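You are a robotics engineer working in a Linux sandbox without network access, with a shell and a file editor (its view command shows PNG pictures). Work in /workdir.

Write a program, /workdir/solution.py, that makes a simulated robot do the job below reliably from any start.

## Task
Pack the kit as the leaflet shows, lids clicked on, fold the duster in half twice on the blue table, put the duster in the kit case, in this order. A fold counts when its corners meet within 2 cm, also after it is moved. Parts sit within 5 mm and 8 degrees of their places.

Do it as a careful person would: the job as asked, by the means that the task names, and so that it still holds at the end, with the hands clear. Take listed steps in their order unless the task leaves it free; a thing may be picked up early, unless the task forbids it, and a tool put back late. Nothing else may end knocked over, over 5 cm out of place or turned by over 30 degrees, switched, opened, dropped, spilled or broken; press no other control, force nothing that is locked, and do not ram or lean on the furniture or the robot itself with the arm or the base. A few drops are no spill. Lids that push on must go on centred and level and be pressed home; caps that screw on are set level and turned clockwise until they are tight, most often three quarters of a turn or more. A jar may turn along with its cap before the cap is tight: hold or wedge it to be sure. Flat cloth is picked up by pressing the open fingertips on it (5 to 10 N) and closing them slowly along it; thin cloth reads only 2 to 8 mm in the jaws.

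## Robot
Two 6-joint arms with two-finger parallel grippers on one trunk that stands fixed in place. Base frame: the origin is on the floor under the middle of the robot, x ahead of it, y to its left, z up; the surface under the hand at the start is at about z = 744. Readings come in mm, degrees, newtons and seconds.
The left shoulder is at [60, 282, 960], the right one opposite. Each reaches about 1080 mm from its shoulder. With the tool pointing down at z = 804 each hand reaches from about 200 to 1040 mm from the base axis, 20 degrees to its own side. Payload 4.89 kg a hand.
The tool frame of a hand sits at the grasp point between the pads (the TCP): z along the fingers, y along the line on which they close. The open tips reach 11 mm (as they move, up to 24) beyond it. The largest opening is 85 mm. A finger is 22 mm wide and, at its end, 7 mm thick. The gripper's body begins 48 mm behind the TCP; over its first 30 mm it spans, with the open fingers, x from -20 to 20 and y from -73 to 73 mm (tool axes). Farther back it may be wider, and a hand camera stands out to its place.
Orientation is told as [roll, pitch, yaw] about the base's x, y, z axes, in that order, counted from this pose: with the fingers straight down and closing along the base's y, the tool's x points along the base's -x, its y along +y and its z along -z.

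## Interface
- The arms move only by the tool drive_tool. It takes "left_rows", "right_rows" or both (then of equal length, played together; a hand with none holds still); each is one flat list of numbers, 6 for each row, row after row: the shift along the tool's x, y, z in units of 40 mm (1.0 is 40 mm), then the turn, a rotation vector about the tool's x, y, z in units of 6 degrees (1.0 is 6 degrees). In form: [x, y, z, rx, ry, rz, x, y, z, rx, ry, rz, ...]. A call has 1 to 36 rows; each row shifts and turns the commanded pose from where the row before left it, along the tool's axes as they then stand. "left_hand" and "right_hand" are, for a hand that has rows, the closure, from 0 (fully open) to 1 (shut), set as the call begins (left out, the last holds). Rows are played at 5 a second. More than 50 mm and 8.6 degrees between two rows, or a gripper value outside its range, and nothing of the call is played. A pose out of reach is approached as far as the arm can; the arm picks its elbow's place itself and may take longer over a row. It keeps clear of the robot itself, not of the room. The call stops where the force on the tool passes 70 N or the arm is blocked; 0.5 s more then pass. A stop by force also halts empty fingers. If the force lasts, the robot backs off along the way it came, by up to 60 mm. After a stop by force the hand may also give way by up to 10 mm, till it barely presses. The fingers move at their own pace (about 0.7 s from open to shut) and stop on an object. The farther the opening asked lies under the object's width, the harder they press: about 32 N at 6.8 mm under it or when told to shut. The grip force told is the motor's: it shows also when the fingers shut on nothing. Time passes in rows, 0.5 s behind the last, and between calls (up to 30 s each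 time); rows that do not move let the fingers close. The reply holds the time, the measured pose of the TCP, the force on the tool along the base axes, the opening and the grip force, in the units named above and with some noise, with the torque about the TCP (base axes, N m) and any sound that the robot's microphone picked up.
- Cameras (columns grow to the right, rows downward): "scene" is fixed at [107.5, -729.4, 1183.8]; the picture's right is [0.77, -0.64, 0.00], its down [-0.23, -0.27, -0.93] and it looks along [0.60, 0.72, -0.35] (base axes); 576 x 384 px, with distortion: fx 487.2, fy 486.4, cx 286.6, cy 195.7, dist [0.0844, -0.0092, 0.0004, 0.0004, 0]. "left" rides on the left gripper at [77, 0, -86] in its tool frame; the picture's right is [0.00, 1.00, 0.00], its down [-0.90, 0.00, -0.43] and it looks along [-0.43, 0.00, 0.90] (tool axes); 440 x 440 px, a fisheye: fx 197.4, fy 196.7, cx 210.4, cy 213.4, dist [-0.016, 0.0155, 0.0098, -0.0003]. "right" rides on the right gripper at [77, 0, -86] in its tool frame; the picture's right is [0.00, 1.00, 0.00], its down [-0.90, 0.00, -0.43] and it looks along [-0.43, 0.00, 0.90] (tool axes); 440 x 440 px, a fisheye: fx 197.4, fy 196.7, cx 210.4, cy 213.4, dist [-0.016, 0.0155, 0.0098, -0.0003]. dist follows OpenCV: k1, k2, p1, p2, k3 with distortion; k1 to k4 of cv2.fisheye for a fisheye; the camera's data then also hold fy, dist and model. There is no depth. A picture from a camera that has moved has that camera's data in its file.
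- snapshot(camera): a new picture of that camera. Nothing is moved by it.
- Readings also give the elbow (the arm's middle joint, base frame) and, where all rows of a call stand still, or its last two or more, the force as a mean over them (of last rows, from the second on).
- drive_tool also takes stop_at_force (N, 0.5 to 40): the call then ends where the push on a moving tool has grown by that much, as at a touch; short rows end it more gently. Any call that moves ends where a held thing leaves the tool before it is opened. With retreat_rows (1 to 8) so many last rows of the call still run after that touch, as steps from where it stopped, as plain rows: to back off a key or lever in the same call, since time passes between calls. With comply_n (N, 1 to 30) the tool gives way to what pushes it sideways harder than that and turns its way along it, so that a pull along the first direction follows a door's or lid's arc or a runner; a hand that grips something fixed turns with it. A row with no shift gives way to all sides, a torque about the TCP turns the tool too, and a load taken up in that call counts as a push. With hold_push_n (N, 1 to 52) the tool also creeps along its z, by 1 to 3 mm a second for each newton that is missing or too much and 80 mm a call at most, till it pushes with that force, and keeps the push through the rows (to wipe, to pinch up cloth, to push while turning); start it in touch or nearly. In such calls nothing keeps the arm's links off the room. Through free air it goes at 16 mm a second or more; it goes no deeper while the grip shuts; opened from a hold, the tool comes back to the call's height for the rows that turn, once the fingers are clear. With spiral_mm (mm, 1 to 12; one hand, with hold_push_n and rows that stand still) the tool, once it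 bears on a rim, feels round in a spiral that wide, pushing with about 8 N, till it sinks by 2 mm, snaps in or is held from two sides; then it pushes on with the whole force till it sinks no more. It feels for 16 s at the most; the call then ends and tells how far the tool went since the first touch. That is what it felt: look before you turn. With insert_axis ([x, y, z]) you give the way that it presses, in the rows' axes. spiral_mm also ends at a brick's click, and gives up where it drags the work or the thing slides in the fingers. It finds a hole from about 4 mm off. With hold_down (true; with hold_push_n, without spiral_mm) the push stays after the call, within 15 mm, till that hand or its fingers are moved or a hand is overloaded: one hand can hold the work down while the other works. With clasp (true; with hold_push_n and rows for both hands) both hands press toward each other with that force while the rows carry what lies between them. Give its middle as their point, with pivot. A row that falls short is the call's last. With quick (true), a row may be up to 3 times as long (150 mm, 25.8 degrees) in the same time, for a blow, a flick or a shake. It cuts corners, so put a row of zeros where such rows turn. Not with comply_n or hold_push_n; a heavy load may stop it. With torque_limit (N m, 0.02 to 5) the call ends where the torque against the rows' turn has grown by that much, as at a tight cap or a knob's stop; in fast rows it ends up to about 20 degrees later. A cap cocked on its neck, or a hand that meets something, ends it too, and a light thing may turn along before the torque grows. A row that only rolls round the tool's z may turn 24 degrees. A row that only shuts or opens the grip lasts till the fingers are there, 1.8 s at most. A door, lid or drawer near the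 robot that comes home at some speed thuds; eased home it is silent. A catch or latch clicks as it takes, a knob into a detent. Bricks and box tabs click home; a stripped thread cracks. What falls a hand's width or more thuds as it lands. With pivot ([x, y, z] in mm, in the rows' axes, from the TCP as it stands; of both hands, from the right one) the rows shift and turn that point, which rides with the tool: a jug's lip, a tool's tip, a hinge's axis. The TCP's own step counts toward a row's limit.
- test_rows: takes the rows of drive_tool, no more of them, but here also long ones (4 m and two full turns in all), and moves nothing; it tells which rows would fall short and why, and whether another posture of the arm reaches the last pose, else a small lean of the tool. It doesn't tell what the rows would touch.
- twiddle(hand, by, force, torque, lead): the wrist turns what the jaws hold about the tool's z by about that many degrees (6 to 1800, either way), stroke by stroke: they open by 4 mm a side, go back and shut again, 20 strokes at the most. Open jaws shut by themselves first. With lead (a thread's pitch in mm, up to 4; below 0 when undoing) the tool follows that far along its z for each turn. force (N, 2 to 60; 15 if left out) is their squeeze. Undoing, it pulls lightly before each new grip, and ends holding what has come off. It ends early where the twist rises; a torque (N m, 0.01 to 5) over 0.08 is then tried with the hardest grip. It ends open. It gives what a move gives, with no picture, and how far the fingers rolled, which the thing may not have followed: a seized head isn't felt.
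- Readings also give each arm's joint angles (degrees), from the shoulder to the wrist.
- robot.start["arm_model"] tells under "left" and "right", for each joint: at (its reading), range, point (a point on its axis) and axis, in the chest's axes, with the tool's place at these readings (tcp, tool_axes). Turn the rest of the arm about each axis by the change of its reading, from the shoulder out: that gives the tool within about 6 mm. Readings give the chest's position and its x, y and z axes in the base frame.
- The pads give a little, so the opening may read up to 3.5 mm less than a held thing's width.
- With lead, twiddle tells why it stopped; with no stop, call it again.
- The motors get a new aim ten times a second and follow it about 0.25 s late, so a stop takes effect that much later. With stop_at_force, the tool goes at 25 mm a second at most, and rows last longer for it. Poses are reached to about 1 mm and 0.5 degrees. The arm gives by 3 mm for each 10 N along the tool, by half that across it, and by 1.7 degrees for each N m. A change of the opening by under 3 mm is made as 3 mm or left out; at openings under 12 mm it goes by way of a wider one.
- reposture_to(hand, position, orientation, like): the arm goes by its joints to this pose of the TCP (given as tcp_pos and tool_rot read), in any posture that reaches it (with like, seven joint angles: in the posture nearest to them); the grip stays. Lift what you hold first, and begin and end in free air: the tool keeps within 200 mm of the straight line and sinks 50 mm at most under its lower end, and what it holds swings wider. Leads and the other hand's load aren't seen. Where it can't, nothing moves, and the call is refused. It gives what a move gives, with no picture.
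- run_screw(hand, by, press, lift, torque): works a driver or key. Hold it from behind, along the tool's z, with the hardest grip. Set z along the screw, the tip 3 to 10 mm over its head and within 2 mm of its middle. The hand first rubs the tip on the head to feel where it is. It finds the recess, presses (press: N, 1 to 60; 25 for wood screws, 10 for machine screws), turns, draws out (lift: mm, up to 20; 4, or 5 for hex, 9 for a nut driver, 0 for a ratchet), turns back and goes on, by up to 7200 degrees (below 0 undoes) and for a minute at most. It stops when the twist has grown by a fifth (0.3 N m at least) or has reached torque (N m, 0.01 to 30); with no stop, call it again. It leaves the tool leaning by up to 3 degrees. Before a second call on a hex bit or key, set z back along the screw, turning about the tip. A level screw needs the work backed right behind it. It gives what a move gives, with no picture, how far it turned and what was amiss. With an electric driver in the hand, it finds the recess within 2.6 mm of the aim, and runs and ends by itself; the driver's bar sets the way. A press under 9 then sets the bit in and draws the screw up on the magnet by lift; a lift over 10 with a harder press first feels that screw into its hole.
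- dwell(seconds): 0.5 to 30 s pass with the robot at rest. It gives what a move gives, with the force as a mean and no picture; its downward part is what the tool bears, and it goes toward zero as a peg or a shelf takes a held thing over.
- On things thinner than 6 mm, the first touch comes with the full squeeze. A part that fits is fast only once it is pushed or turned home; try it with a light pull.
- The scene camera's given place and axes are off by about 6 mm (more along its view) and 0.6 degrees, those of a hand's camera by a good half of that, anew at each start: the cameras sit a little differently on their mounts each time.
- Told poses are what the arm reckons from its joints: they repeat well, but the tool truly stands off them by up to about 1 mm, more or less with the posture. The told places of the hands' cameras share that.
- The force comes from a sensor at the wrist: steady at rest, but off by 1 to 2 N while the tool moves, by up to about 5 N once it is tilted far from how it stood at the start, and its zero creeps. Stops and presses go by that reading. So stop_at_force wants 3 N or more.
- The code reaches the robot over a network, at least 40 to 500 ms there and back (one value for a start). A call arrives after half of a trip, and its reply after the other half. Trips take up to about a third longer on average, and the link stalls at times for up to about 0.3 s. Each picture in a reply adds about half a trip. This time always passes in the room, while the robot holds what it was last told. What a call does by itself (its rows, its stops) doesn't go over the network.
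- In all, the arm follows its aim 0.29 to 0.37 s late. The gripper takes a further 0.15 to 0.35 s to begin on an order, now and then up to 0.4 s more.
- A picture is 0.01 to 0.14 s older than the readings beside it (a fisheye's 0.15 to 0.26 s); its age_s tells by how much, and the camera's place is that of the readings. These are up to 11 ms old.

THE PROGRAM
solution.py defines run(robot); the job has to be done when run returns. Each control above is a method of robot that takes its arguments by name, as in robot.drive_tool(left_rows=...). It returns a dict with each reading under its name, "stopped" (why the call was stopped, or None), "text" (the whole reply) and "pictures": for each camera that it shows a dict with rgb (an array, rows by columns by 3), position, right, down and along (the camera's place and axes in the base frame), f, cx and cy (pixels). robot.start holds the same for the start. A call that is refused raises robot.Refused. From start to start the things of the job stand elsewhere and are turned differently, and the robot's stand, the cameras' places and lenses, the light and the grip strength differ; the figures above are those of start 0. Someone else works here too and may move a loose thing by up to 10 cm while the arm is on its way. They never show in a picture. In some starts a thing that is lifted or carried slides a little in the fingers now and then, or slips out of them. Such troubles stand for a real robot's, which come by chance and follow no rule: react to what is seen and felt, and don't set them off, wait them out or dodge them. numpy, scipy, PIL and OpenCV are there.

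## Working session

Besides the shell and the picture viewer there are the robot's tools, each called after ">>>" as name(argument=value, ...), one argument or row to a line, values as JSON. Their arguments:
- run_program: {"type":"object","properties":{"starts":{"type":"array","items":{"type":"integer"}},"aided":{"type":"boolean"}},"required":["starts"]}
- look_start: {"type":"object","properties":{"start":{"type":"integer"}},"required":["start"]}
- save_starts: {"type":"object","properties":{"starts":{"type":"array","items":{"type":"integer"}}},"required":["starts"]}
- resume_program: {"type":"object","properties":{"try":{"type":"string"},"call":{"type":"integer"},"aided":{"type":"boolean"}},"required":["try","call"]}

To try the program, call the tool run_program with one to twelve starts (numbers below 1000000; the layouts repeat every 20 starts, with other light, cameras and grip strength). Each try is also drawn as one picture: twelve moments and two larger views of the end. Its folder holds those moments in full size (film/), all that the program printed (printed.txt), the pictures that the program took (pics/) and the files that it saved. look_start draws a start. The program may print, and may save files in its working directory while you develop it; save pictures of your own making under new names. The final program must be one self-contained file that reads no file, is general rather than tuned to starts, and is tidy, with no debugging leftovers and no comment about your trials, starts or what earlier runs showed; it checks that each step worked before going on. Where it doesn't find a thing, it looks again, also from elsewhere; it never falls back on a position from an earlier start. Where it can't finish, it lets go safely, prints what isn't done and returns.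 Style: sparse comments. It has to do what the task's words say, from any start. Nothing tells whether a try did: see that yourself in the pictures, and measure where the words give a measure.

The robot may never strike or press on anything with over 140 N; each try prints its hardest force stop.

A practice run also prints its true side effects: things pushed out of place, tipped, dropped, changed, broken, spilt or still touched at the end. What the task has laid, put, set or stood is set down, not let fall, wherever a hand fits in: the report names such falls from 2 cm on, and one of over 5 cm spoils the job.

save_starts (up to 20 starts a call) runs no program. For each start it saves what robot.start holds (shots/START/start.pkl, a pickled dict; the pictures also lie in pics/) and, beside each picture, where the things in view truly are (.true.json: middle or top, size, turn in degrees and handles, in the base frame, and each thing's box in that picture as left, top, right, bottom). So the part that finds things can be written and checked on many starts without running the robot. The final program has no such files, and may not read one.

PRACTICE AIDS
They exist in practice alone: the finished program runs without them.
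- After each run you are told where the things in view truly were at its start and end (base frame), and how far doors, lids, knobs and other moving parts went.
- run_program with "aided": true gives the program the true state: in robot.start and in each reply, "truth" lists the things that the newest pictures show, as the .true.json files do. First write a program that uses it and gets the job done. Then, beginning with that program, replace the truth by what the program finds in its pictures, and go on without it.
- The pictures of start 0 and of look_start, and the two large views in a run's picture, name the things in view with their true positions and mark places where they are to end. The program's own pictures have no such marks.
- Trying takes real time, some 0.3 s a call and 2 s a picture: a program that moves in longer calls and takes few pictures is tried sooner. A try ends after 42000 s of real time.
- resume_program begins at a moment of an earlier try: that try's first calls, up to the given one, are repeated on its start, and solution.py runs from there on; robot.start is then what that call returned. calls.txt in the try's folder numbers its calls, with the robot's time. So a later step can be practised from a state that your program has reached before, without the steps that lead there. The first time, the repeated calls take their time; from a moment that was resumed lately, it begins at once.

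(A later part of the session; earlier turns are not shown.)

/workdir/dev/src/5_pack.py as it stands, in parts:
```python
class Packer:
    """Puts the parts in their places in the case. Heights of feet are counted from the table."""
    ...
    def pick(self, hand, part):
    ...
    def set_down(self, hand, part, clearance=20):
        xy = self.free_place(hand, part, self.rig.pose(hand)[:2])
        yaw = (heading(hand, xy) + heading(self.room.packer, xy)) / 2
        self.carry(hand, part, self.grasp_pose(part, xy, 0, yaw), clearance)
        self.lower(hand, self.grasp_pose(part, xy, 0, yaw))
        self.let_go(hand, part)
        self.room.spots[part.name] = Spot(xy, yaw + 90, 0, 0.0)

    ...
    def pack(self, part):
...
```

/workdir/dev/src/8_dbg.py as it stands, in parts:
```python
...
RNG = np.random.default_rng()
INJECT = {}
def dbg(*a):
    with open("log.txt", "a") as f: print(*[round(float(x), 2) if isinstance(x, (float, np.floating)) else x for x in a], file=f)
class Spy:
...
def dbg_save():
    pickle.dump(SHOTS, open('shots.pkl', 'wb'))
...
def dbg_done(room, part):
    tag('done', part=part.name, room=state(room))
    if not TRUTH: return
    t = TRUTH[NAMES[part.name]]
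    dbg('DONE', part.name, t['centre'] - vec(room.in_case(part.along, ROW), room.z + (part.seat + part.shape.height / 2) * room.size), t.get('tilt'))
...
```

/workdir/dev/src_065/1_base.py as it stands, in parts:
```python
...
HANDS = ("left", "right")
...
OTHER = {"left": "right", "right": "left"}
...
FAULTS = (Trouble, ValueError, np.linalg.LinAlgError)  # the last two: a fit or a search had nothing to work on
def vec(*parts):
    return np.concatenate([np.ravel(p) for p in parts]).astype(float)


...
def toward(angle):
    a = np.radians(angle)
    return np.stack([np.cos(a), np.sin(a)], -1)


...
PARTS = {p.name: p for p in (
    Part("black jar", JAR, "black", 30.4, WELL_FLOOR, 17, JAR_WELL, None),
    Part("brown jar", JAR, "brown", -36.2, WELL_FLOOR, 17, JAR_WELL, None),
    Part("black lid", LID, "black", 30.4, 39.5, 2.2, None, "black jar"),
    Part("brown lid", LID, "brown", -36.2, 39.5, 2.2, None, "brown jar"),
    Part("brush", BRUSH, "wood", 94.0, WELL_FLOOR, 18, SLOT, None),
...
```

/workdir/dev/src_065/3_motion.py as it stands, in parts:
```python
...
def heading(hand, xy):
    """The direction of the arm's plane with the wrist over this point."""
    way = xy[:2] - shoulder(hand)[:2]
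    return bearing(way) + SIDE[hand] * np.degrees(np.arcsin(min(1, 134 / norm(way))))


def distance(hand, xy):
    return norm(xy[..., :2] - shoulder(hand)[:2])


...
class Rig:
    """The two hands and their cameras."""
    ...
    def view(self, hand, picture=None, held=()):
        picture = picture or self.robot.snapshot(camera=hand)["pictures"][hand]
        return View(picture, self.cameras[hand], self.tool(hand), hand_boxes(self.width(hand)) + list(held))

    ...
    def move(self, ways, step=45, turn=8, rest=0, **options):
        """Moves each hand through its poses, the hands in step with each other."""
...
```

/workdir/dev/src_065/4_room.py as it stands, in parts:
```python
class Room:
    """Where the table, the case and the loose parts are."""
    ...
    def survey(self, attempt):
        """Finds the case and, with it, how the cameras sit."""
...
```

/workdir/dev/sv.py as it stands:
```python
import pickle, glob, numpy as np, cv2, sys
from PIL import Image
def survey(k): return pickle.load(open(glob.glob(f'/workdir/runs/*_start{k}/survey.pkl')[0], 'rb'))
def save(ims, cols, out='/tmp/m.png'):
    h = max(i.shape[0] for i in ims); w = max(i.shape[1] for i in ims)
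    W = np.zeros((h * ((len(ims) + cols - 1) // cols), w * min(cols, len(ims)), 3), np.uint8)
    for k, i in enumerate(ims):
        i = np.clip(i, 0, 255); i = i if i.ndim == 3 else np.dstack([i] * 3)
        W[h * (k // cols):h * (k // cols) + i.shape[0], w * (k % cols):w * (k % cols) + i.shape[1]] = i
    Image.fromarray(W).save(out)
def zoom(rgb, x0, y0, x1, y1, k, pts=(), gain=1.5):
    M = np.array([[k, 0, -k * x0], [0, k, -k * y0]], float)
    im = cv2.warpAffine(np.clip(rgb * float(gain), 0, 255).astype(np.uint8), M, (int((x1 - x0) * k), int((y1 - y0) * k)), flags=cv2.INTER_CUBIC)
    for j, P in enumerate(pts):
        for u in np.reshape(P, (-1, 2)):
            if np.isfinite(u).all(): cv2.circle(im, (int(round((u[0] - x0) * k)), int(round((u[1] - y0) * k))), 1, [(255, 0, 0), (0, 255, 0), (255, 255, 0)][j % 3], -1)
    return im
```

```bash
cd /workdir; sed -n 1,330p dev/src/6_cloth.py
```

```text
PLEAT, CREASE, RIDGE = 42, 38, 34  # openings that gather the cloth: to spread it, to fold it, where it is raised
OVERHANG = 33  # of the folded duster's corner over the table's edge, where a finger gets under it
STEPS = 21
Sheet = namedtuple("Sheet", "outline middle area")  # the outline runs anticlockwise, a point every 2 mm


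def sheet_from(contour):
    closed = np.vstack([contour, contour[:1]])
    arc = vec(0, np.cumsum(norm(np.diff(closed, axis=0))))
    outline = np.stack([np.interp(np.arange(0, arc[-1], 2), arc, column) for column in closed.T], 1)
    moments, area = cv2.moments(outline.astype(np.float32)), cv2.contourArea(outline.astype(np.float32), True)
    return Sheet(outline[::1 if area > 0 else -1], vec(moments["m10"], moments["m01"]) / moments["m00"], abs(area))


def corner_angles(outline, reach):
    ahead, behind = (np.roll(outline, k * reach // 2, 0) - outline for k in (-1, 1))
    return (bearing(behind) - bearing(ahead)) % 360


def squareness(outline):
    """How much each point of an outline looks like one of the cloth's own corners, from 0 to 1."""
    return np.mean([ramp(abs(corner_angles(outline, reach) - 90 - 120 / reach), 12 + 240 / reach, 4)
                    for reach in (12, 20, 32, 50, 80)], 0)


def straight_sides(outline, away, whim):
    """Stretches of an outline that may be edges of the cloth: (merit, first, last), the best one first.

    Those that face the robot count less, as the cloth cannot be drawn over the table's edge by them."""
    count, corners, sides = len(outline), squareness(outline), []
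    peaks = (corners == ndimage.maximum_filter1d(corners, 15, mode="wrap")) & (corners > 0.1)
    ends = np.flatnonzero(peaks | (np.arange(count) % 6 == 0))
    for first, last in itertools.permutations(ends, 2):
        chord, steps = outline[last] - outline[first], (last - first) % count
        if 135 < norm(chord) < 330 and steps < 0.7 * norm(chord):
            inset = (outline[(first + np.arange(steps)) % count] - outline[first]) @ left_of(unit(chord))
            merit = corners[first] + corners[last] + norm(chord) / 200 - abs(inset).mean() / 12 + inset.min() / 25
            sides.append((merit - 0.6 * (left_of(unit(chord)) @ away > 0.42) + unit(chord) @ whim, first, last))
    return sorted(sides, reverse=True)


def four_sides(outline):
    """Lines through an outline's four sides: the corners where they meet and the share of each that is there."""
    box = cv2.boxPoints(cv2.minAreaRect(outline.astype(np.float32))).astype(float)
    box = box[np.argsort(bearing(box - box.mean(0)))]
    normals, offsets, shares = [], [], []
    for a, b in zip(box, np.roll(box, -1, 0)):
        along, inset = (outline - a) @ unit(b - a), (outline - a) @ left_of(unit(b - a))
        near = (inset < 35) & (along > 10) & (along < norm(b - a) - 10)
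        terms = np.stack([1 - along / norm(b - a), along / norm(b - a)], 1)[near]
        lines = grid((-6, -6), (24, 24), 1).reshape(-1, 2)
        line = lines[np.exp(-((lines @ terms.T - inset[near]) / 3) ** 2).sum(1).argmax()]
        on = abs(terms @ line - inset[near]) < 4
        line = np.linalg.lstsq(terms[on], inset[near][on])[0]
        a, b = np.array([a, b]) + line[:, None] * left_of(unit(b - a))
        normals.append(left_of(unit(b - a)))
        offsets.append(normals[-1] @ a)
        shares.append(2 * on.sum() / (norm(b - a) - 20))
    corners = [np.linalg.solve([normals[i - 1], normals[i]], [offsets[i - 1], offsets[i]]) for i in range(4)]
    return np.array(corners), vec(shares)


def side_lengths(corners):
    return norm(np.roll(corners, -1, 0) - corners)


def crease(tips, first):
    """The line that mirrors the side from tips[first] on, and the one opposite, onto themselves: point and direction."""
    a, b, c, d = np.roll(tips - tips.mean(0), -first, 0) @ (1, 1j)
    return tips.mean(0), toward(np.angle(a * b + c * d, deg=True) / 2)


def splay_for(span):
    """How far two hands with their fingertips this far apart have to lean away from each other."""
    return max(215 - span, 0) / 9.3


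def level_reach(hand, pose):
    """The pose, pitched as far as the arm needs it to while both fingertips stay level; None if too far."""
    for pitch in sorted(range(-28, 29, 4), key=abs):
        pitched = pose + vec(0, 0, 0, 0, pitch * toward(pose[3]))
        if norm(pitched[4:]) < 31 and stretch_of(hand, pitched) < FULL_STRETCH - 2:
            return pitched if abs(pose[3] - heading(hand, pose)) < 160 else None
    return None


def under(hand, xy, z, ahead, width, tilt=40.0, roll=0.0):
    """The pose whose lower fingertip is at this place, with the fingers leaning ahead."""
    cos, sin = toward(tilt)
    tip = vec(xy, z) + vec(sin * ahead, -cos) * tip_gain(width) + vec(cos * ahead, sin) * width / 2
    pose = vec(tip, wrap(bearing(ahead) - 90 * SIDE[hand], heading(hand, xy)), tilt * ahead)
    return pose_of(tip, frame(pose)[1] @ spin(0, -roll, 0), pose[3])


class Folder:
    """Spreads the duster, folds it and lays it in the case."""

    def __init__(self, room):
        self.room, self.rig = room, room.rig
        self.middle = room.cells[room.yellow].mean(0) if room.yellow.any() else room.on_table(300, 0)
        room.yellow[:] = False
        self.things = room.obstacles() + UP * room.z
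        self.across = bearing(left_of(room.inward))
        self.held_line = self.length = self.loose_end = None
        self.areas, self.smoothed, self.dice = [], False, np.random.default_rng(0)
        side, kit = -SIDE[room.packer], self.things[room.gap_to_case(self.things) == 0]
        clear = side * room.table_coordinates(kit)[:, 1] + np.where(kit[:, 2] < room.z + 70, 180, 250)
        self.lane = side * max(clear.max(), side * room.table_coordinates(vec(room.front[0] + 200, 0))[1])
        depth, sideways = room.table_coordinates(self.things).T
        self.margin = np.clip(min(380 - distance(room.packer, room.on_table(0, self.lane)) / 2,
                                  depth[abs(sideways - self.lane) < 170].min(initial=room.depth) - 420), 0, 50)

    def place(self, depth, sideways=0.0):
        return self.room.on_table(self.margin + depth, self.lane + sideways)

    def holds(self, hand):
        return 0.6 < self.rig.width(hand) < 16

    def gap_to_things(self, hand, pose):
        balls = arm_balls(hand, pose)
        return (cdist(balls[:, :3], self.things).min(1) - balls[:, 3]).min()

    def aside(self, hand, xy):
        """A waiting pose that leaves the other hand room to work here."""
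        y = SIDE[hand] * np.clip(SIDE[hand] * xy[1] + 440, 100, 800)
        return vec(max(xy[0] - 130, 380), y, self.room.z + 220, 0, 0, 0)

    def trace_cloth(self, view):
        room = self.room
        points = at_height(grid(self.middle - 285, self.middle + 285, 1.5), room.z + 2)
        inside = room.gap_to_case(points) == 0
        points[..., 2] += inside * (TRAY_FLOOR + 3)
        row = (room.gap_to_case(points) < 15) & (abs(room.case_coordinates(points)[..., 1] / room.size - ROW) < 45)
        seen = view.sees(points)
        depth = room.table_coordinates(points)[..., 0]
        free = seen & (depth > -60) & ~(row & (view.colour("brown", points) > 0.3))
        yellow = largest(ndimage.binary_opening((view.colour("yellow", points) > 0.35) & free & (depth > 2), iterations=2))
        if yellow.sum() < 2000:
            return None, False
        blue = pixels(cv2.GaussianBlur(view.blue, (0, 0), 0.6), view.project(points))
        around, beyond = ndimage.binary_dilation(yellow, iterations=12) & ~yellow, free & (depth <= 2)
        cloth = free & ~beyond & (2 * blue < np.median(blue[yellow]) + np.quantile(blue[around], 0.6))
        if beyond.any():
            cloth |= beyond & (2 * blue < np.median(blue[yellow]) + np.quantile(blue[beyond], 0.3))
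        cloth = ndimage.binary_propagation(yellow & cloth, mask=ndimage.binary_opening(cloth))
        border = max(cv2.findContours(cloth.astype(np.uint8), cv2.RETR_EXTERNAL, cv2.CHAIN_APPROX_NONE)[0], key=len)[:, 0]
        contour = ndimage.gaussian_filter1d(points[border[:, 1], border[:, 0], :2], 0.9, axis=0, mode="wrap")
        return sheet_from(contour), not (cloth & ~ndimage.binary_erosion(seen, iterations=2)).any()

    def look(self, height):
        """The duster's outline from above."""
        room, rig, sheet = self.room, self.rig, None
        for attempt in range(4):
            options = []
            for hand, turn in itertools.product(HANDS, range(-140, 141, 20)):
                yaw = heading(hand, self.middle) + turn
                pose = vec(self.middle + 55 * toward(yaw), room.z + height + 40 * attempt, yaw, 0, 0)
                options.append((max(stretch_of(hand, pose), FULL_STRETCH) + 40 * (hand != room.packer)
                                + 99 * (elbow_room(hand, pose) < 0) + abs(yaw - rig.pose(hand)[3]) / 20, hand, pose))
            _, hand, pose = min(options, key=lambda o: o[0])
            rig.travel({hand: pose, OTHER[hand]: self.aside(OTHER[hand], pose)}, grip=85, rest=1)
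            view = rig.view(hand)
            sheet, whole = self.trace_cloth(view)
            dbg_sheet(self, view, sheet, whole)  #D
            if sheet:
                self.middle = sheet.middle
            else:
                yellow = largest(mean_seen(mosaic(room.overview(attempt), "yellow", at_height(room.cells, room.z))) > 0.4)
                self.middle = room.cells[yellow].mean(0) if yellow.any() else self.middle
            if whole:
                break
        if not sheet:
            raise Trouble("the duster is not in view")
        return sheet

    def curls(self, corners):
        """How far each corner falls short of its place and how high it stands, from a picture from either side."""
        room, rig, juts = self.room, self.rig, []
        out, left = unit(corners - self.middle), left_of(room.inward)
        rig.travel({hand: vec(self.middle + 58 * room.inward + 135 * SIDE[hand] * left, room.z + 150,
                              bearing(room.inward), -20 * SIDE[hand] * left) for hand in HANDS}, rest=1)
        for hand in HANDS:
            sheet, _ = self.trace_cloth(rig.view(hand))
            tag("second", middle=self.middle); dbg("whole", _)  #D
            if not sheet:
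                raise Trouble("the duster is not in view")
            juts.append((sheet.outline @ out.T).max(0) - (four_sides(sheet.outline)[0] @ out.T).max(0))
        near, far = np.where(out @ left > 0, juts, juts[::-1])
        return -near, 1.5 * (far - near) + 2

    def moved(self, poses, xy, height, turn=0.0, tilt=0.0, wider=0.0):
        """The poses of the hands, moved as one; tilt points the fingers away from the robot."""
        middle = np.mean([p[:2] for p in poses.values()], 0)
        swing = spin(-tilt * left_of(self.room.inward), 0) @ spin(0, 0, turn)
        arms = {hand: spin(0, 0, turn)[:2, :2] @ (p[:2] - middle) for hand, p in poses.items()}
        return {hand: pose_of(vec(xy + arms[hand] + unit(arms[hand]) * wider / 2, self.room.z + height),
                              swing @ frame(p)[1], p[3] + turn) for hand, p in poses.items()}

    def go(self, stations, **options):
        return self.rig.move({hand: [s[hand] for s in stations] for hand in stations[0]}, **options)

    def carry(self, stations, **options):
        touched = self.go(stations, **options)
        if not all(self.holds(hand) for hand in stations[0]):
            raise Trouble("the duster slipped from the fingers")
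        return touched

    def skew(self, poses):
        """The turn that brings the two hands side by side."""
        return wrap(self.across - bearing(poses["left"][:2] - poses["right"][:2]))

    def approach(self, poses):
        middle, turn = (poses["left"][:2] + poses["right"][:2]) / 2, self.skew(poses)
        wider = max(330 - 2 * norm(poses["left"][:2] - middle), 0)
        return [self.moved(poses, middle, 150 + 20 * t, turn * t, wider=wider * t) for t in (1, 0.67, 0.33, 0)]

    def two_hand_grip(self, left, right):
        """Poses for a pinch at both points, closing across the line between them; None if there are none."""
        line, best, most = wrap(bearing(left - right), self.across), None, 0
        if abs(line - self.across) > 115:
            return None
        for more, flips in itertools.product((0, 6, 12), ((0, 0), (0, 180), (180, 0))):
            splay = (splay_for(norm(left - right)) + more) * toward(line)
            poses = {"left": level_reach("left", vec(left, self.room.z, line - 180 + flips[0], -splay)),
                     "right": level_reach("right", vec(right, self.room.z, line - flips[1], splay))}
            if any(p is None for p in poses.values()):
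                continue
            for p in poses.values():
                p[:2] += 0.3 * p[4:]
            gap = min(gap_between_arms(poses), *[min(self.gap_to_things(*item), elbow_room(*item) + 15) for item in poses.items()])
            merit = min(gap, 30) + 20 - more - sum(flips) / 30
            if gap > 10 and merit > most and min(map(gap_between_arms, self.approach(poses))) > 5:
                best, most = poses, merit
        return best

    def touch(self, hand, pose):
        """Goes down to the pose; gives the one at which the fingertips just touch there."""
        rig = self.rig
        rig.move({hand: pose + vec(0, 0, 12, 0, 0, 0)}, step=25, rest=2)
        rig.shift([hand], -22 * UP, step=2, stop_at_force=3)
        return rig.pose(hand) + vec(0, 0, 0.3 * np.clip(rig.force(hand)[2], 0, 8), 0, 0, 0)

    def press(self, poses, width, force):
        """Sets the fingertips on the cloth with this force; tells what the wrists then read."""
        rig, hands = self.rig, list(poses)
        rig.move({hand: p + vec(0, 0, 16 - tip_gain(width) + 0.2 * norm(p[4:]), 0, 0, 0) for hand, p in poses.items()},
                 step=25, rest=2)
        zero = {hand: np.clip(rig.force(hand)[2], -2, 2) for hand in hands}
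        for hand in hands:
            rig.shift([hand], -45 * UP, step=2.5, stop_at_force=3)
        for _ in range(4):
            rig.stay(hands, 4, hold_push_n=force + max(zero.values()))
            if all(rig.force(hand)[2] - zero[hand] > force - 1.5 for hand in hands):
                break
        return force + max(zero.values())

    def pinch(self, poses, width, force=7, slowly=False):
        """Presses the open fingertips on the cloth and closes them along it."""
        rig, hands = self.rig, list(poses)
        push = self.press(poses, width, force)
        for opening in range(width - 5, 12, -6) if slowly else ():
            rig.stay(hands, 2, grip=opening, hold_push_n=push)
        rig.stay(hands, 5, grip=0, hold_push_n=push)
        rig.shift(hands, UP * 14, step=7)
        if not all(self.holds(hand) for hand in hands):
            self.unpinch(poses, width + 6, force)
            raise Trouble("the fingers missed the duster")
        return {hand: rig.pose(hand) for hand in hands}

    def pinch_layers(self, poses):
        """A pinch at the first fold raises a ridge in both layers; the packing hand follows it to the open edge."""
        room, rig, hand = self.room, self.rig, self.room.packer
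        rig.move({h: pose + vec(0, 0, 50, 0, 0, 0) for h, pose in poses.items()})
        self.pinch({OTHER[hand]: poses[OTHER[hand]]}, CREASE, slowly=True)
        lift, stages = variant()  #D
        dbg("LIFT", str((lift, stages)).replace(" ", ""))  #D
        rig.rise([OTHER[hand]], room.z + lift, step=8)
        along = unit(poses[OTHER[hand]][:2] - poses[hand][:2])
        for inward, width, force in stages:
            pose = poses[hand] + vec(inward * along, 0, 0, inward * along / 5)
            if self.holds(hand):
                rig.shift([hand], -9 * UP, step=5)
                rig.stay([hand], 1, grip=width)
                rig.move({hand: pose + vec(0, 0, 28, 0, 0, 0)}, step=10)
            else:
                rig.move({hand: pose + vec(0, 0, 45, 0, 0, 0)}, grip=width)
            dbg_hang(self, "arch", 0)  #D
            self.pinch({hand: pose}, width, force, slowly=True)
            dbg_hang(self, "pinched", rig.width(hand))  #D
        return {h: rig.pose(h) for h in HANDS}

    def unpinch(self, poses, width, force=4, onward=None):
        """Opens the fingers while they press on the cloth, which pulls the pinched pleat flat."""
        rig, hands = self.rig, list(poses)
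        push = self.press(poses, 0, force)
        for opening in np.linspace(0, width, 4)[1:]:
            rig.stay(hands, 3, grip=opening, hold_push_n=push)
        for stroke in () if onward is None else (-18, 52):
            rig.shift(hands, vec(stroke * onward, 0), step=6, hold_push_n=push)
        rig.shift(hands, 30 * UP, step=10)
        rig.rise(hands, self.room.z + 150)

    def release(self, hands, width=30):
        rig = self.rig
        rig.stay(hands, 3, grip=width)
        rig.move({hand: rig.pose(hand) - vec(rig.tool(hand)[1][:, 2] * 28, 0, 0, 0) for hand in hands}, step=10)
        rig.rise(hands, self.room.z + 150)

    def draw_out(self, sheet, whim):
        """Hangs the duster from its likeliest corner and lays it out before the robot."""
        room, options = self.room, []
        corners = squareness(sheet.outline) + ramp(corner_angles(sheet.outline, 20), 170, 90) / 3
        if self.loose_end is not None:
            corners += norm(sheet.outline - self.loose_end) < 70
        self.loose_end = None
        for i in np.flatnonzero(corners == ndimage.maximum_filter1d(corners, 15, mode="wrap")):
            tip = sheet.outline[i]
            inward = unit(np.take(sheet.outline, range(i - 15, i + 16), 0, mode="wrap").mean(0) - tip)
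            for hand, askew in itertools.product(HANDS, (0, 30, -30)):
                yaw = wrap(bearing(inward) + 90 + askew, heading(hand, tip), 180)
                floor = np.interp(room.gap_to_case(tip + 35 * inward), (0, 30), (DECK * room.size, 0))
                pose = level_reach(hand, vec(tip + 35 * inward, room.z + floor, yaw, 0, 0))
                if pose is not None and room.table_coordinates(pose)[0] > 25:
                    options.append((corners[i] + inward @ (whim - (0, 0.25)) - abs(askew) / 200 - norm(pose[4:]) / 150
                                    - distance(hand, tip) / 5000 + min(self.gap_to_things(hand, pose), 10) / 10, hand, pose))
        if not options:
            raise Trouble("the duster is out of reach")
        _, hand, pose = max(options, key=lambda o: o[0])
        dbg_plan("draw", {hand: pose})  #D
        self.rig.travel({hand: pose + vec(0, 0, 130, 0, 0, 0), OTHER[hand]: self.aside(OTHER[hand], min(
```

```bash
cd /workdir; sed -n 331,650p dev/src/6_cloth.py; cat dev/build.py; cat dev/exp.py
```

```text
            pose[:2], self.place(135, -SIDE[hand] * 150), key=lambda p: p[1] * SIDE[hand]))}, grip=PLEAT)
        self.pinch({hand: pose}, PLEAT)
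        outer = np.sign(left_of(toward(pose[3])) @ (pose[:2] - sheet.middle)) * SIDE[hand]
        yaw = wrap(self.across - 90 * outer, heading(hand, self.place(135)))
        yaw = np.clip(yaw, *(heading(hand, self.place(135)) + vec(-140, 140)))
        way = [{hand: vec(self.place(135, 45 + sideways * SIDE[hand]), room.z + height, yaw, 0, 0)}
               for sideways, height in ((-190, 400), (-190, 370), (125, 55), (165, 18), (165, 0))]
        self.carry([{hand: pose + vec(0, 0, 200, 0, 0, 0)}, way[0]], step=30, rest=6)
        self.carry(way[1:4], step=22)
        self.unpinch(way[4], PLEAT)
        self.middle, self.held_line = self.place(135, 45), None

    def spread(self, sheet, whim):
        """Takes the likeliest edge in both hands, pulls it taut and lays the duster down behind it."""
        room, outline, tried = self.room, sheet.outline, []
        for merit, first, last in straight_sides(outline, room.inward, whim):
            ends = outline[[first, last]]
            inward = left_of(unit(ends[1] - ends[0]))
            if len(tried) > 9:
                break
            if any(norm(ends - t).max() < 40 for t in tried):
                continue
            if self.held_line is not None and cdist(ends, self.held_line).min(1).max() < 45:
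                continue
            tried.append(ends)
            points = []
            for along in (range(first + 8, first + 40), range(last - 8, last - 40, -1)):
                edge = np.take(outline, along, 0, mode="wrap")
                depths = [cv2.pointPolygonTest(outline.astype(np.float32), p, True) for p in edge + (PLEAT + 12) * inward]
                points.append(edge[np.minimum(depths, 8).argmax()] + (PLEAT / 2 + 10) * inward)
            usable = norm(points[0] - points[1]) > 95 and room.table_coordinates(np.array(points))[:, 0].min() > 28
            poses = usable and (self.two_hand_grip(*points[::-1]) or self.two_hand_grip(*points))
            dbg("side", merit, ends.ravel(), bool(poses))  #D
            if poses:
                dbg_plan("spread", poses)  #D
                self.held_line = ends
                self.go(self.approach(poses), grip=PLEAT)
                self.lay_out(self.pinch(poses, PLEAT), toward(bearing(inward) + self.skew(poses)) @ room.inward > 0)
                return
        self.draw_out(sheet, whim)

    def leaning(self, poses, xy, height, turn, lean):
        """The hands at a station, their fingers pointing back at the robot, more so where the arms need the room."""
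        options = [self.moved(poses, xy, height, turn, -tilt) for tilt in range(lean, 41, 5)]
        return max(options, key=lambda option: min(0, *[elbow_room(*item) for item in option.items()]))

    def shake(self):
        steps = np.diff(vec(0, [40, -40] * 4, 25, -15, np.zeros(4)))[:, None] * vec(self.room.inward, 0) / 40
        self.rig.play({hand: np.c_[steps @ self.rig.tool(hand)[1], 0 * steps] for hand in HANDS}, quick=True)

    def lay_out(self, poses, toward_robot):
        """Pulls the held edge taut and lays the duster down behind it, over the table's edge if that is the way."""
        middle, turn = (poses["left"][:2] + poses["right"][:2]) / 2, self.skew(poses)
        self.carry([self.moved(poses, middle + (self.place(190) - middle) * t, 80 + 250 * t ** 0.5, turn * t)
                    for t in np.linspace(0, 1, 6)], step=30)
        poses = {hand: vec(self.rig.pose(hand)[:3], wrap(self.across, poses[hand][3] + turn, 180), 0, 0) for hand in HANDS}
        span = norm(poses["left"][:2] - poses["right"][:2])
        if span < 252:
            self.carry([self.moved(poses, self.place(190), 330, wider=260 - span)], step=3, stop_at_force=3.5)
            span = norm(self.rig.pose("left")[:2] - self.rig.pose("right")[:2]) - 6
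        for hand, pose in poses.items():
            outward = SIDE[hand] * toward(self.across)
            pose[:2], pose[4:] = outward * span / 2, -outward * splay_for(span)
        self.carry([self.moved(poses, self.place(190), 360)])
        self.shake()
        dbg_hang(self, "span", span * (1 - 2 * toward_robot))  #D
        if toward_robot:
            end, way = 82, [self.moved(poses, self.place(depth), height)
                            for depth, height in ((370, 330), (370, 280), (305, 230), (105, 48), (82, 18))]
        else:
            end, way = 300, [self.leaning(poses, self.room.on_table(depth, self.lane), height, 0, 0)
                             for depth, height in ((-35, 350), (-35, 120), (50, 60), (self.margin + 285, 44),
                                                   (self.margin + 300, 18))]
        self.carry(way[:1], step=25, rest=4)
        self.carry(way[1:], step=20)
        onward = -1 if toward_robot else 1
        self.unpinch(self.moved(poses, self.place(end), 0), PLEAT, onward=onward * self.room.inward)
        self.held_line = np.linspace(self.place(end + 50 * onward, -170), self.place(end + 50 * onward, 170), 30)
        self.middle = self.place(190)

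    def smooth(self, corners, flaps):
        """Opens curled corners with a rising stroke and presses them down."""
        room, rig = self.room, self.rig
        for corner, flap in zip(corners, flaps):
            inward = unit(self.middle - corner)
            hand = min(HANDS, key=lambda h: abs(distance(h, corner) - 550))
            start = vec(corner + (2 * flap + 34) * inward, room.z, wrap(bearing(inward), heading(hand, corner), 180), 0, 0)
            rig.travel({hand: start + vec(0, 0, 150, 0, 0, 0), OTHER[hand]: self.aside(OTHER[hand], corner)}, grip=0)
            start = self.touch(hand, start)
            rig.move({hand: [vec(corner + inside * inward, start[2] + up, start[3:]) for inside, up in (
                (2 * flap + 34, 1), (flap + 32, 1), (flap + 5, 8), (0.6 * flap, 6), (0.3 * flap, 0))]}, step=4)
            rig.rise([hand], room.z + 150)

    def fold(self, poses, skew, end, layered=False):
        """Pinches the middle line so that the halves hang together, and draws them onto the table over its edge."""
        room = self.room
        if not poses:
            raise Trouble("the middle of the duster is out of reach")
        dbg_plan("fold", poses)  #D
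        self.go(self.approach(poses), grip=CREASE)
        poses = self.pinch_layers(poses) if layered else self.pinch(poses, CREASE, 8, slowly=True)
        dbg("WIDTH", [self.rig.width(hand) for hand in HANDS])  #D
        middle = (poses["left"][:2] + poses["right"][:2]) / 2
        hang, turn, ahead = self.length / 2 - 18, self.skew(poses) + skew, toward(bearing(room.inward) + skew)
        inmost = room.table_coordinates(end)[0] + norm(poses["left"][:2] - middle) * abs(toward(skew)[1])
        edge = end - ahead * inmost / toward(skew)[0]
        self.carry([self.moved(poses, middle, hang + 40)], step=20)
        self.carry([self.leaning(poses, middle + (edge - 30 * ahead - middle) * t, hang + 40, turn * t, int(20 * t))
                    for t in np.linspace(0.125, 1, 8)], step=25, rest=5)
        dbg_hang(self, "hang", hang)  #D
        self.carry([self.leaning(poses, base + along * ahead, height, turn, lean) for base, along, height, lean in (
            (edge, -30, hang - 40, 20), (edge, 20, hang - 45, 25), (edge, 70, 45, 35), (edge, 105, 28, 35),
            (end, -40, 18, 35), (end, -20, 14, 35))], step=12)
        self.release(HANDS, 20)
        self.middle, self.held_line = end - ahead * self.length / 4, None

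    def middle_line(self, corners, side):
        """Where the fold that halves this side and the opposite one meets them."""
        mids = (corners + np.roll(corners, -1, 0))[[side, side + 2]] / 2
        middle, along = crease(corners, side)
        return middle + ((mids - middle) @ along)[:, None] * along

    def fold_once(self, corners, curls):
        """Folds the way round that leaves curled corners inside, and else with the least turning."""
        self.length, out = side_lengths(corners).mean(), unit(corners - corners.mean(0))
        curled = np.maximum(curls - 7, 0) @ out

        def cost(line):
            left = unit(line[0] - line[1])
            return curled @ (2 * left_of(left) - SIDE[self.room.packer] * left) - 4 * left @ toward(self.across)

        lines = sorted((self.middle_line(corners, side)[::order] for side in (0, 1) for order in (1, -1)), key=cost)
        grips = (self.two_hand_grip(*(line + 14 * unit(line[::-1] - line))) for line in lines)
        self.fold(next(filter(None, grips), None), 0, self.place(190))

    def plan_overhang(self):
        """Where the packing hand has room at the table's edge: the place, the duster's skew and the hand's."""
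        room, hand, options = self.room, self.room.packer, []
        for sideways, (skew, askew) in itertools.product(range(-60, 141, 20), ((28, 0), (10, 45))):
            corner = room.on_table(-OVERHANG, self.lane - SIDE[hand] * sideways)
            ahead = toward(bearing(room.inward) - SIDE[hand] * (45 - skew + askew))
            spare = min(elbow_room(hand, pose) for pose in self.way_under(self.bite(corner, ahead, askew), ahead))
            crowded = max(340 - distance(OTHER[hand], corner), 0)
            options.append((min(spare, 12) - askew / 4 - abs(sideways) / 50 - crowded, corner, SIDE[hand] * skew, askew))
        return max(options, key=lambda o: o[0])[1:]

    def fold_twice(self, corners):
        """The packing hand takes the open edge, so that the four corners come to lie on its side."""
        room, side = self.room, SIDE[self.room.packer]
        near, far = sorted(self.middle_line(corners, side_lengths(corners)[:2].argmax()), key=lambda p: p @ room.inward)
        points = [near + 26 * unit(far - near), far + 14 * unit(near - far)]
        corner, skew, _ = self.plan_overhang()
        ahead = toward(bearing(room.inward) + skew)
        end = corner + ahead * (self.length / 2 + OVERHANG + 24) - side * left_of(ahead) * (self.length / 4 + 6)
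        self.fold(self.two_hand_grip(*points[::side]), skew, end, layered=True)
        self.loose_end = corner + ahead * (OVERHANG + 24)

    def slide(self, corners, by):
        """Pushes the folded duster by its far side toward the table's edge."""
        room, rig, hand = self.room, self.rig, self.room.packer
        a, b = max(zip(corners, np.roll(corners, -1, 0)), key=lambda ends: sum(ends) @ room.inward)
        way = left_of(unit(b - a))
        xy = (a + b) / 2 - 21 * way
        pose = vec(xy, room.z - tip_gain(85), wrap(bearing(way), heading(hand, xy), 180), 0, 0)
        rig.travel({hand: pose + vec(0, 0, 150, 0, 0, 0), OTHER[hand]: self.aside(OTHER[hand], xy)}, grip=85)
        rig.move({hand: self.touch(hand, pose) + vec(0, 0, 1, 0, 0, 0)})
        rig.shift([hand], vec(way * (16 - max(by, 14) / (way @ room.inward)), 0), step=4)
        rig.shift([hand], vec(-10 * way, 4))
        rig.rise([hand], room.z + 100)
        self.middle = corners.mean(0) + way * by / 2

    def bite(self, corner, ahead, askew):
        """Where the lower fingertip goes under the overhanging corner, clear of the table."""
        room = self.room
        tip = corner + 24 * ahead + SIDE[room.packer] * left_of(ahead) * askew / 4
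        return tip - room.inward * max(room.table_coordinates(tip)[0] + 11 * abs(ahead @ left_of(room.inward)) + 5, 0)

    def way_under(self, tip, ahead):
        return [under(self.room.packer, tip - back * ahead, self.room.z + height, ahead, 76)
                for back, height in ((40, 90), (40, -26), (12, -26), (0, 4))]

    def clasp(self, tip, ahead):
        """Takes the four corners by their faces; the lower finger stays where it is while the other one closes."""
        room, rig, hand = self.room, self.rig, self.room.packer
        way = self.way_under(tip, ahead)
        room.park(OTHER[hand])
        rig.move({hand: [way[0] + vec(60 * room.inward, 30, 0, 0, 0), way[0]]}, grip=76)
        rig.move({hand: way[1]}, step=15)
        rig.move({hand: way[2:]}, step=6)
        for width in (62, 49, 36, 24, 12, 0):
            rig.move({hand: under(hand, tip, room.z + 4, ahead, width)}, step=5, grip=width)
        rig.stay([hand], 1, grip=0)
        dbg("WIDTH", [rig.width(hand)]); dbg_hang(self, "clasped", 0)  #D
        if not self.holds(hand):
            raise Trouble("the fingers missed the duster")

    def way_into_tray(self, askew, hang):
        """Poses that lay the duster, held by a corner, square into the tray, and those that let go of it."""
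        room, hand, options = self.room, self.room.packer, []
        tray, floor = room.in_case(TRAY), room.z + TRAY_FLOOR
        for turn, tilt in itertools.product((45, 135, 225, 315), (30, 20, 10)):
            ahead = toward(room.case[2] + turn)
            xy = tray - (hang - 8 - self.length / 2.83) * ahead
            way = np.array([under(hand, xy + along * ahead, floor + height, ahead, width, tilt * share, askew / 1.5)
                            for along, height, width, share in (
                (hang + 5, hang + 5, 0, 0), (hang - 50, hang - 25, 0, 0.5), (50, 85, 0, 1), (15, 45, 0, 1), (4, 20, 0, 1),
                (4, 20, 14, 1), (4, 20, 28, 1), (4, 20, 40, 1), (-38, 75 - tilt, 40, 1))])
            way[:, 3] = wrap(way[:, 3], way[4, 3])
            options.append((min(self.gap_to_things(hand, way[4] + vec(0, 0, 15, 0, 0, 0)), 15) + tilt / 3
                            + min(min(elbow_room(hand, p), FULL_STRETCH - stretch_of(hand, p), 0,
                                      150 - abs(p[3] - heading(hand, p))) for p in way), way))
        return max(options, key=lambda o: o[0])[1]

    def stow(self, corners):
        """Carries the folded duster by its four corners, so that these stay together, and lays it in the tray."""
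        room, rig, hand = self.room, self.rig, self.room.packer
        corner, askew = self.open_corner(corners), self.plan_overhang()[2]
        ahead = toward(bearing(corners.mean(0) - corner) - SIDE[hand] * askew)
        tip, hang = self.bite(corner, ahead, askew), self.length / 1.414 - 20
        dbg_plan("stow", {hand: vec(tip, 0, bearing(ahead) + 90)})  #D
        self.clasp(tip, ahead)
        way = self.way_into_tray(askew, hang)
        top = hang + room.z + (PARTS["cap"].seat + CAP.height) * room.size + 25
        self.carry([{hand: under(hand, tip + along * unit(corners.mean(0) - corner), z, ahead, 0, tilt, askew * share)}
                    for along, z, tilt, share in ((8, room.z + 50, 32, 0), (30, room.z + 130, 10, 0.3),
                                                  (90, room.z + 210, 0, 0.6), (160, top, 0, 0.67))], step=20)
        dbg_hang(self, "up", hang)  #D
        self.carry([{hand: vec(way[0, :2], top, way[0, 3:])}], step=25, turn=6, rest=4)
        self.carry([{hand: pose} for pose in way[:5]], step=12)
        dbg_hang(self, "laid", hang)  #D
        for pose, width in zip(way[5:], (14, 28, 40, 40)):
            rig.move({hand: pose}, step=6, grip=width)
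        rig.rise([hand], room.z + 170)
        room.check_case()
        self.middle, self.loose_end = room.in_case(TRAY), way[4, :2]

    def open_corner(self, corners):
        return corners[(corners @ (SIDE[self.room.packer] * left_of(self.room.inward) - self.room.inward)).argmax()]

    def shape(self, sheet, folds, leeway=0):
        """The duster's corners if it has the shape that so many folds give, else None."""
        corners, shares = four_sides(sheet.outline)
        lengths = side_lengths(corners)
        dbg("SHAPE", folds, lengths, shares, cdist(corners, sheet.outline).min(1), np.sort(cv2.minAreaRect(sheet.outline.astype(np.float32))[1]), self.length)  #D
        if folds == 0:
            diagonals = norm(corners[:2] - corners[2:])
            fits = lengths.min() > 235 and np.ptp(lengths) < 12 and np.ptp(diagonals) < 18 and shares.min() > 0.7
        else:
            wanted = self.length * vec(1, 1, 3 - folds, 3 - folds) / 2
            excess = np.sort(cv2.minAreaRect(sheet.outline.astype(np.float32))[1]) - wanted[1:3]
            errors = np.sort(lengths) - wanted
            fits = abs(errors).max() < 22 and shares.min() > 0.6 and max(excess.sum(), np.ptp(errors) + 3.5) < leeway
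        return corners if fits else None

    def put_down(self):
        """Lowers whatever the hands hold onto the table and lets go."""
        hands = [hand for hand in HANDS if self.holds(hand)]
        if len(hands) == 1:
            self.rig.rise([OTHER[hands[0]]], self.room.z + 200)
            self.rig.move({OTHER[hands[0]]: self.aside(OTHER[hands[0]], self.place(200))})
        if hands:
            self.rig.rise(hands, self.room.z + 330, step=30)
            poses = {hand: self.rig.pose(hand) for hand in hands}
            self.go([self.moved(poses, self.place(200), height) for height in (400, 35)], step=30)
            self.middle, self.areas = self.place(200), []
        self.rig.stay(HANDS, 3, grip=50)
        self.rig.rise(HANDS, self.room.z + 150)

    def flatten(self, sheet, leeway):
        """Gives the duster's corners and their curls if it lies flat; else takes one step toward that."""
        corners = self.shape(sheet, 0)
        if corners is not None:
            short, raised = self.curls(corners)
            dbg_flat(self, corners, raised, short)  #D
            curls = np.maximum(short, raised)
            tucked_under = (short > 20) & (raised < 12)
            if curls.max() > 8 and not tucked_under.any() and not self.smoothed:
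                self.smoothed = True
                return self.smooth(corners[curls > 8], np.clip(short[curls > 8], 13, 40))
            if short.max() < 9.5 + leeway:
                return corners, curls
        stuck = not self.areas or len(self.areas) % 3 == 0 and max(self.areas[-2:] + [sheet.area]) < 52000
        whim = toward(self.dice.uniform(0, 360)) * ramp(len(self.areas), 4, 8) * 0.7  # so that no choice recurs for ever
        self.areas, self.smoothed = self.areas + [sheet.area], False
        return self.draw_out(sheet, whim) if stuck else self.spread(sheet, whim)

    def finish(self):
        """Looks before each step, and begins anew where the duster is not as the last step should have left it."""
        room, folds, leeway, upset = self.room, 0, 0, False
        for step in range(STEPS):
            try:
                if upset:
                    self.put_down()
                sheet, upset = self.look(180 if folds else 240), False
                corners = self.shape(sheet, folds, leeway + step / 20) if folds else None
                if corners is None:
                    folds = 0
                    flat = self.flatten(sheet, step / 20)
                    if flat:
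                        self.fold_once(*flat)
                        folds, leeway, self.areas = 1, 19, []
                elif folds == 1:
                    self.fold_twice(corners)
                    folds, leeway = 2, 16.5
                    room.check_case()
                elif room.gap_to_case(sheet.outline).max() < 8:
                    if step < STEPS - 7: dbg("TROUBLE", "duster", "DONE"); folds = 0; continue  #D
                    return
                elif room.table_coordinates(self.open_corner(corners))[0] > 7 - OVERHANG:
                    self.slide(corners, room.table_coordinates(self.open_corner(corners))[0] + OVERHANG)
                    leeway = 26
                else:
                    self.stow(corners)
                    leeway = 19
            except FAULTS:
                import traceback; dbg("TROUBLE", "duster", traceback.format_exc().strip().split("\n")[-1].split("Trouble: ")[-1]); dbg("  " + traceback.format_exc().replace("\n", " "))  #D
                upset = True
        raise Trouble("the duster is not folded and in the case")
"""build.py [final] [out]: joins src/*.py; lines ending in #D and files named *dbg* are dropped in the final build"""
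import glob, sys, re
final = 'final' in sys.argv
out = []
for f in sorted(glob.glob('/workdir/dev/src/*.py')):
    if final and 'dbg' in f: continue
    if 'exp' in sys.argv and '9_run' in f: f = '/workdir/dev/exp.py'
    t = ''.join(l for l in open(f) if not (final and l.rstrip().endswith('#D')))
    out.append(t.strip('\n'))
text = '\n\n\n'.join(out) + '\n'
compile(text, 'solution.py', 'exec')
open('/workdir/solution.py', 'w').write(text)
print(len(text.split('\n')), 'lines')
def run(robot):
    robot = Spy(robot)
    try:
        room = resume_room(robot, 46); f = Folder(room); f.middle = f.place(190); f.finish()
    except Trouble as t:
        dbg('TROUBLE', t)
    finally:
        dbg_save()
```

```bash
cd /workdir; cp dev/exp.py dev/exp_prev.py; cat > dev/exp.py <<'EOF'
def run(robot):
    import os
    k = int(os.getcwd().split('start')[-1])
    robot = Spy(robot)
    rig = Rig(robot)
    INJECT.update([{'black jar': 1, 'brush': 1, 'cap': 1}, {'brown jar': 1, 'black lid': 1, 'brush': 2}, {'brown lid': 1, 'cap': 1, 'knock': 1}][k % 3])
    try:
        room = Room(rig, [rig.view(hand, robot.start["pictures"][hand]) for hand in HANDS]); room.survey(0)
        packer = Packer(room)
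        for part in PARTS.values():
            if part.on and part.on not in room.packed: continue
            try:
                if part.name == 'bottle' and INJECT.get('knock'):
                    hand = room.packer
                    own, other = (distance(h, room.spots[part.name].xy) for h in (hand, OTHER[hand]))
                    h = OTHER[hand] if own > max(890, other) or other < 300 else hand
                    packer.pick(h, part); packer.set_down(h, part)
                    xy = room.spots['bottle'].xy; way = toward(RNG.uniform(-80, 80)); yaw = heading(h, xy)
                    rig.move({h: [vec(xy - 40 * way, room.z + 130, yaw, 0, 0), vec(xy - 40 * way, room.z + 70, yaw, 0, 0)]}, grip=0)
                    rig.move({h: [vec(xy + 30 * way, room.z + 70, yaw, 0, 0), vec(xy + 30 * way, room.z + 200, yaw, 0, 0)]}, step=10)
                packer.pack(part)
                rig.view(room.packer); dbg_done(room, part)
            except FAULTS as t:
                dbg('TROUBLE', 'FAILED', part.name, t)
    except Trouble as t:
        dbg('TROUBLE', t)
    finally:
        dbg_save()
EOF
python3 dev/build.py exp; cat dev/pstat.py; cat dev/off.py
```

```text
1791 lines
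import glob,re,collections,sys,numpy as np
np.set_printoptions(precision=2,suppress=True,linewidth=200)
D=collections.defaultdict(list)
for f in sorted(glob.glob('/workdir/runs/%03d_*/log.txt'%int(sys.argv[1]))):
    for l in open(f):
        w=l.split()
        if w and w[0] in('PICK','NEAR','HELD','high','spiral','top','pressed','track'):
            part=re.search('jar|lid|brush|bottle|cap|$',l)[0]
            v=[float(x) for x in re.findall(r'-?\d+\.?\d*(?:e-?\d+)?',l.replace('True','1').replace('False','0'))]
            D[(w[0],part) if w[1]!='left' else (w[0],'left')].append(v)
for k in sorted(D): a=np.array(D[k]); print(*k,len(a),np.median(a,0),a.min(0),a.max(0))
"""offline access to runs/X/shots.pkl"""
import sys, glob, pickle, os, time; sys.path[:0]=['/workdir','/workdir/dev']
import solution as S_
from solution import *
from sv import save, zoom
S_.dbg=lambda *a: None
def loud(): S_.dbg=lambda *a: print('  ',*a)
def shots(run,k): return pickle.load(open(f'/workdir/runs/{run:03d}_start{k}/shots.pkl','rb'))
def starts(run): return sorted(int(d.split('start')[-1]) for d in glob.glob(f'/workdir/runs/{run:03d}_start*'))
def room_at(SH,i):
    st=next((s['room'] for s in SH[i::-1] if 'room' in s),None) or next(s['room'] for s in SH if 'room' in s)
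    rig=Rig.__new__(Rig); rig.cameras={h:Camera() for h in HANDS}; room=Room.__new__(Room); room.rig=rig; room.packer='right'
    for h in HANDS: rig.cameras[h].error=st['errors'][h].copy(); rig.cameras[h].tint=st['tints'][h]
    room.__dict__.update(st); return room
def view_of(room,s,**k):
    room.rig.now=s['now']; return room.rig.view(s['hand'],s['pic'],**k)
```

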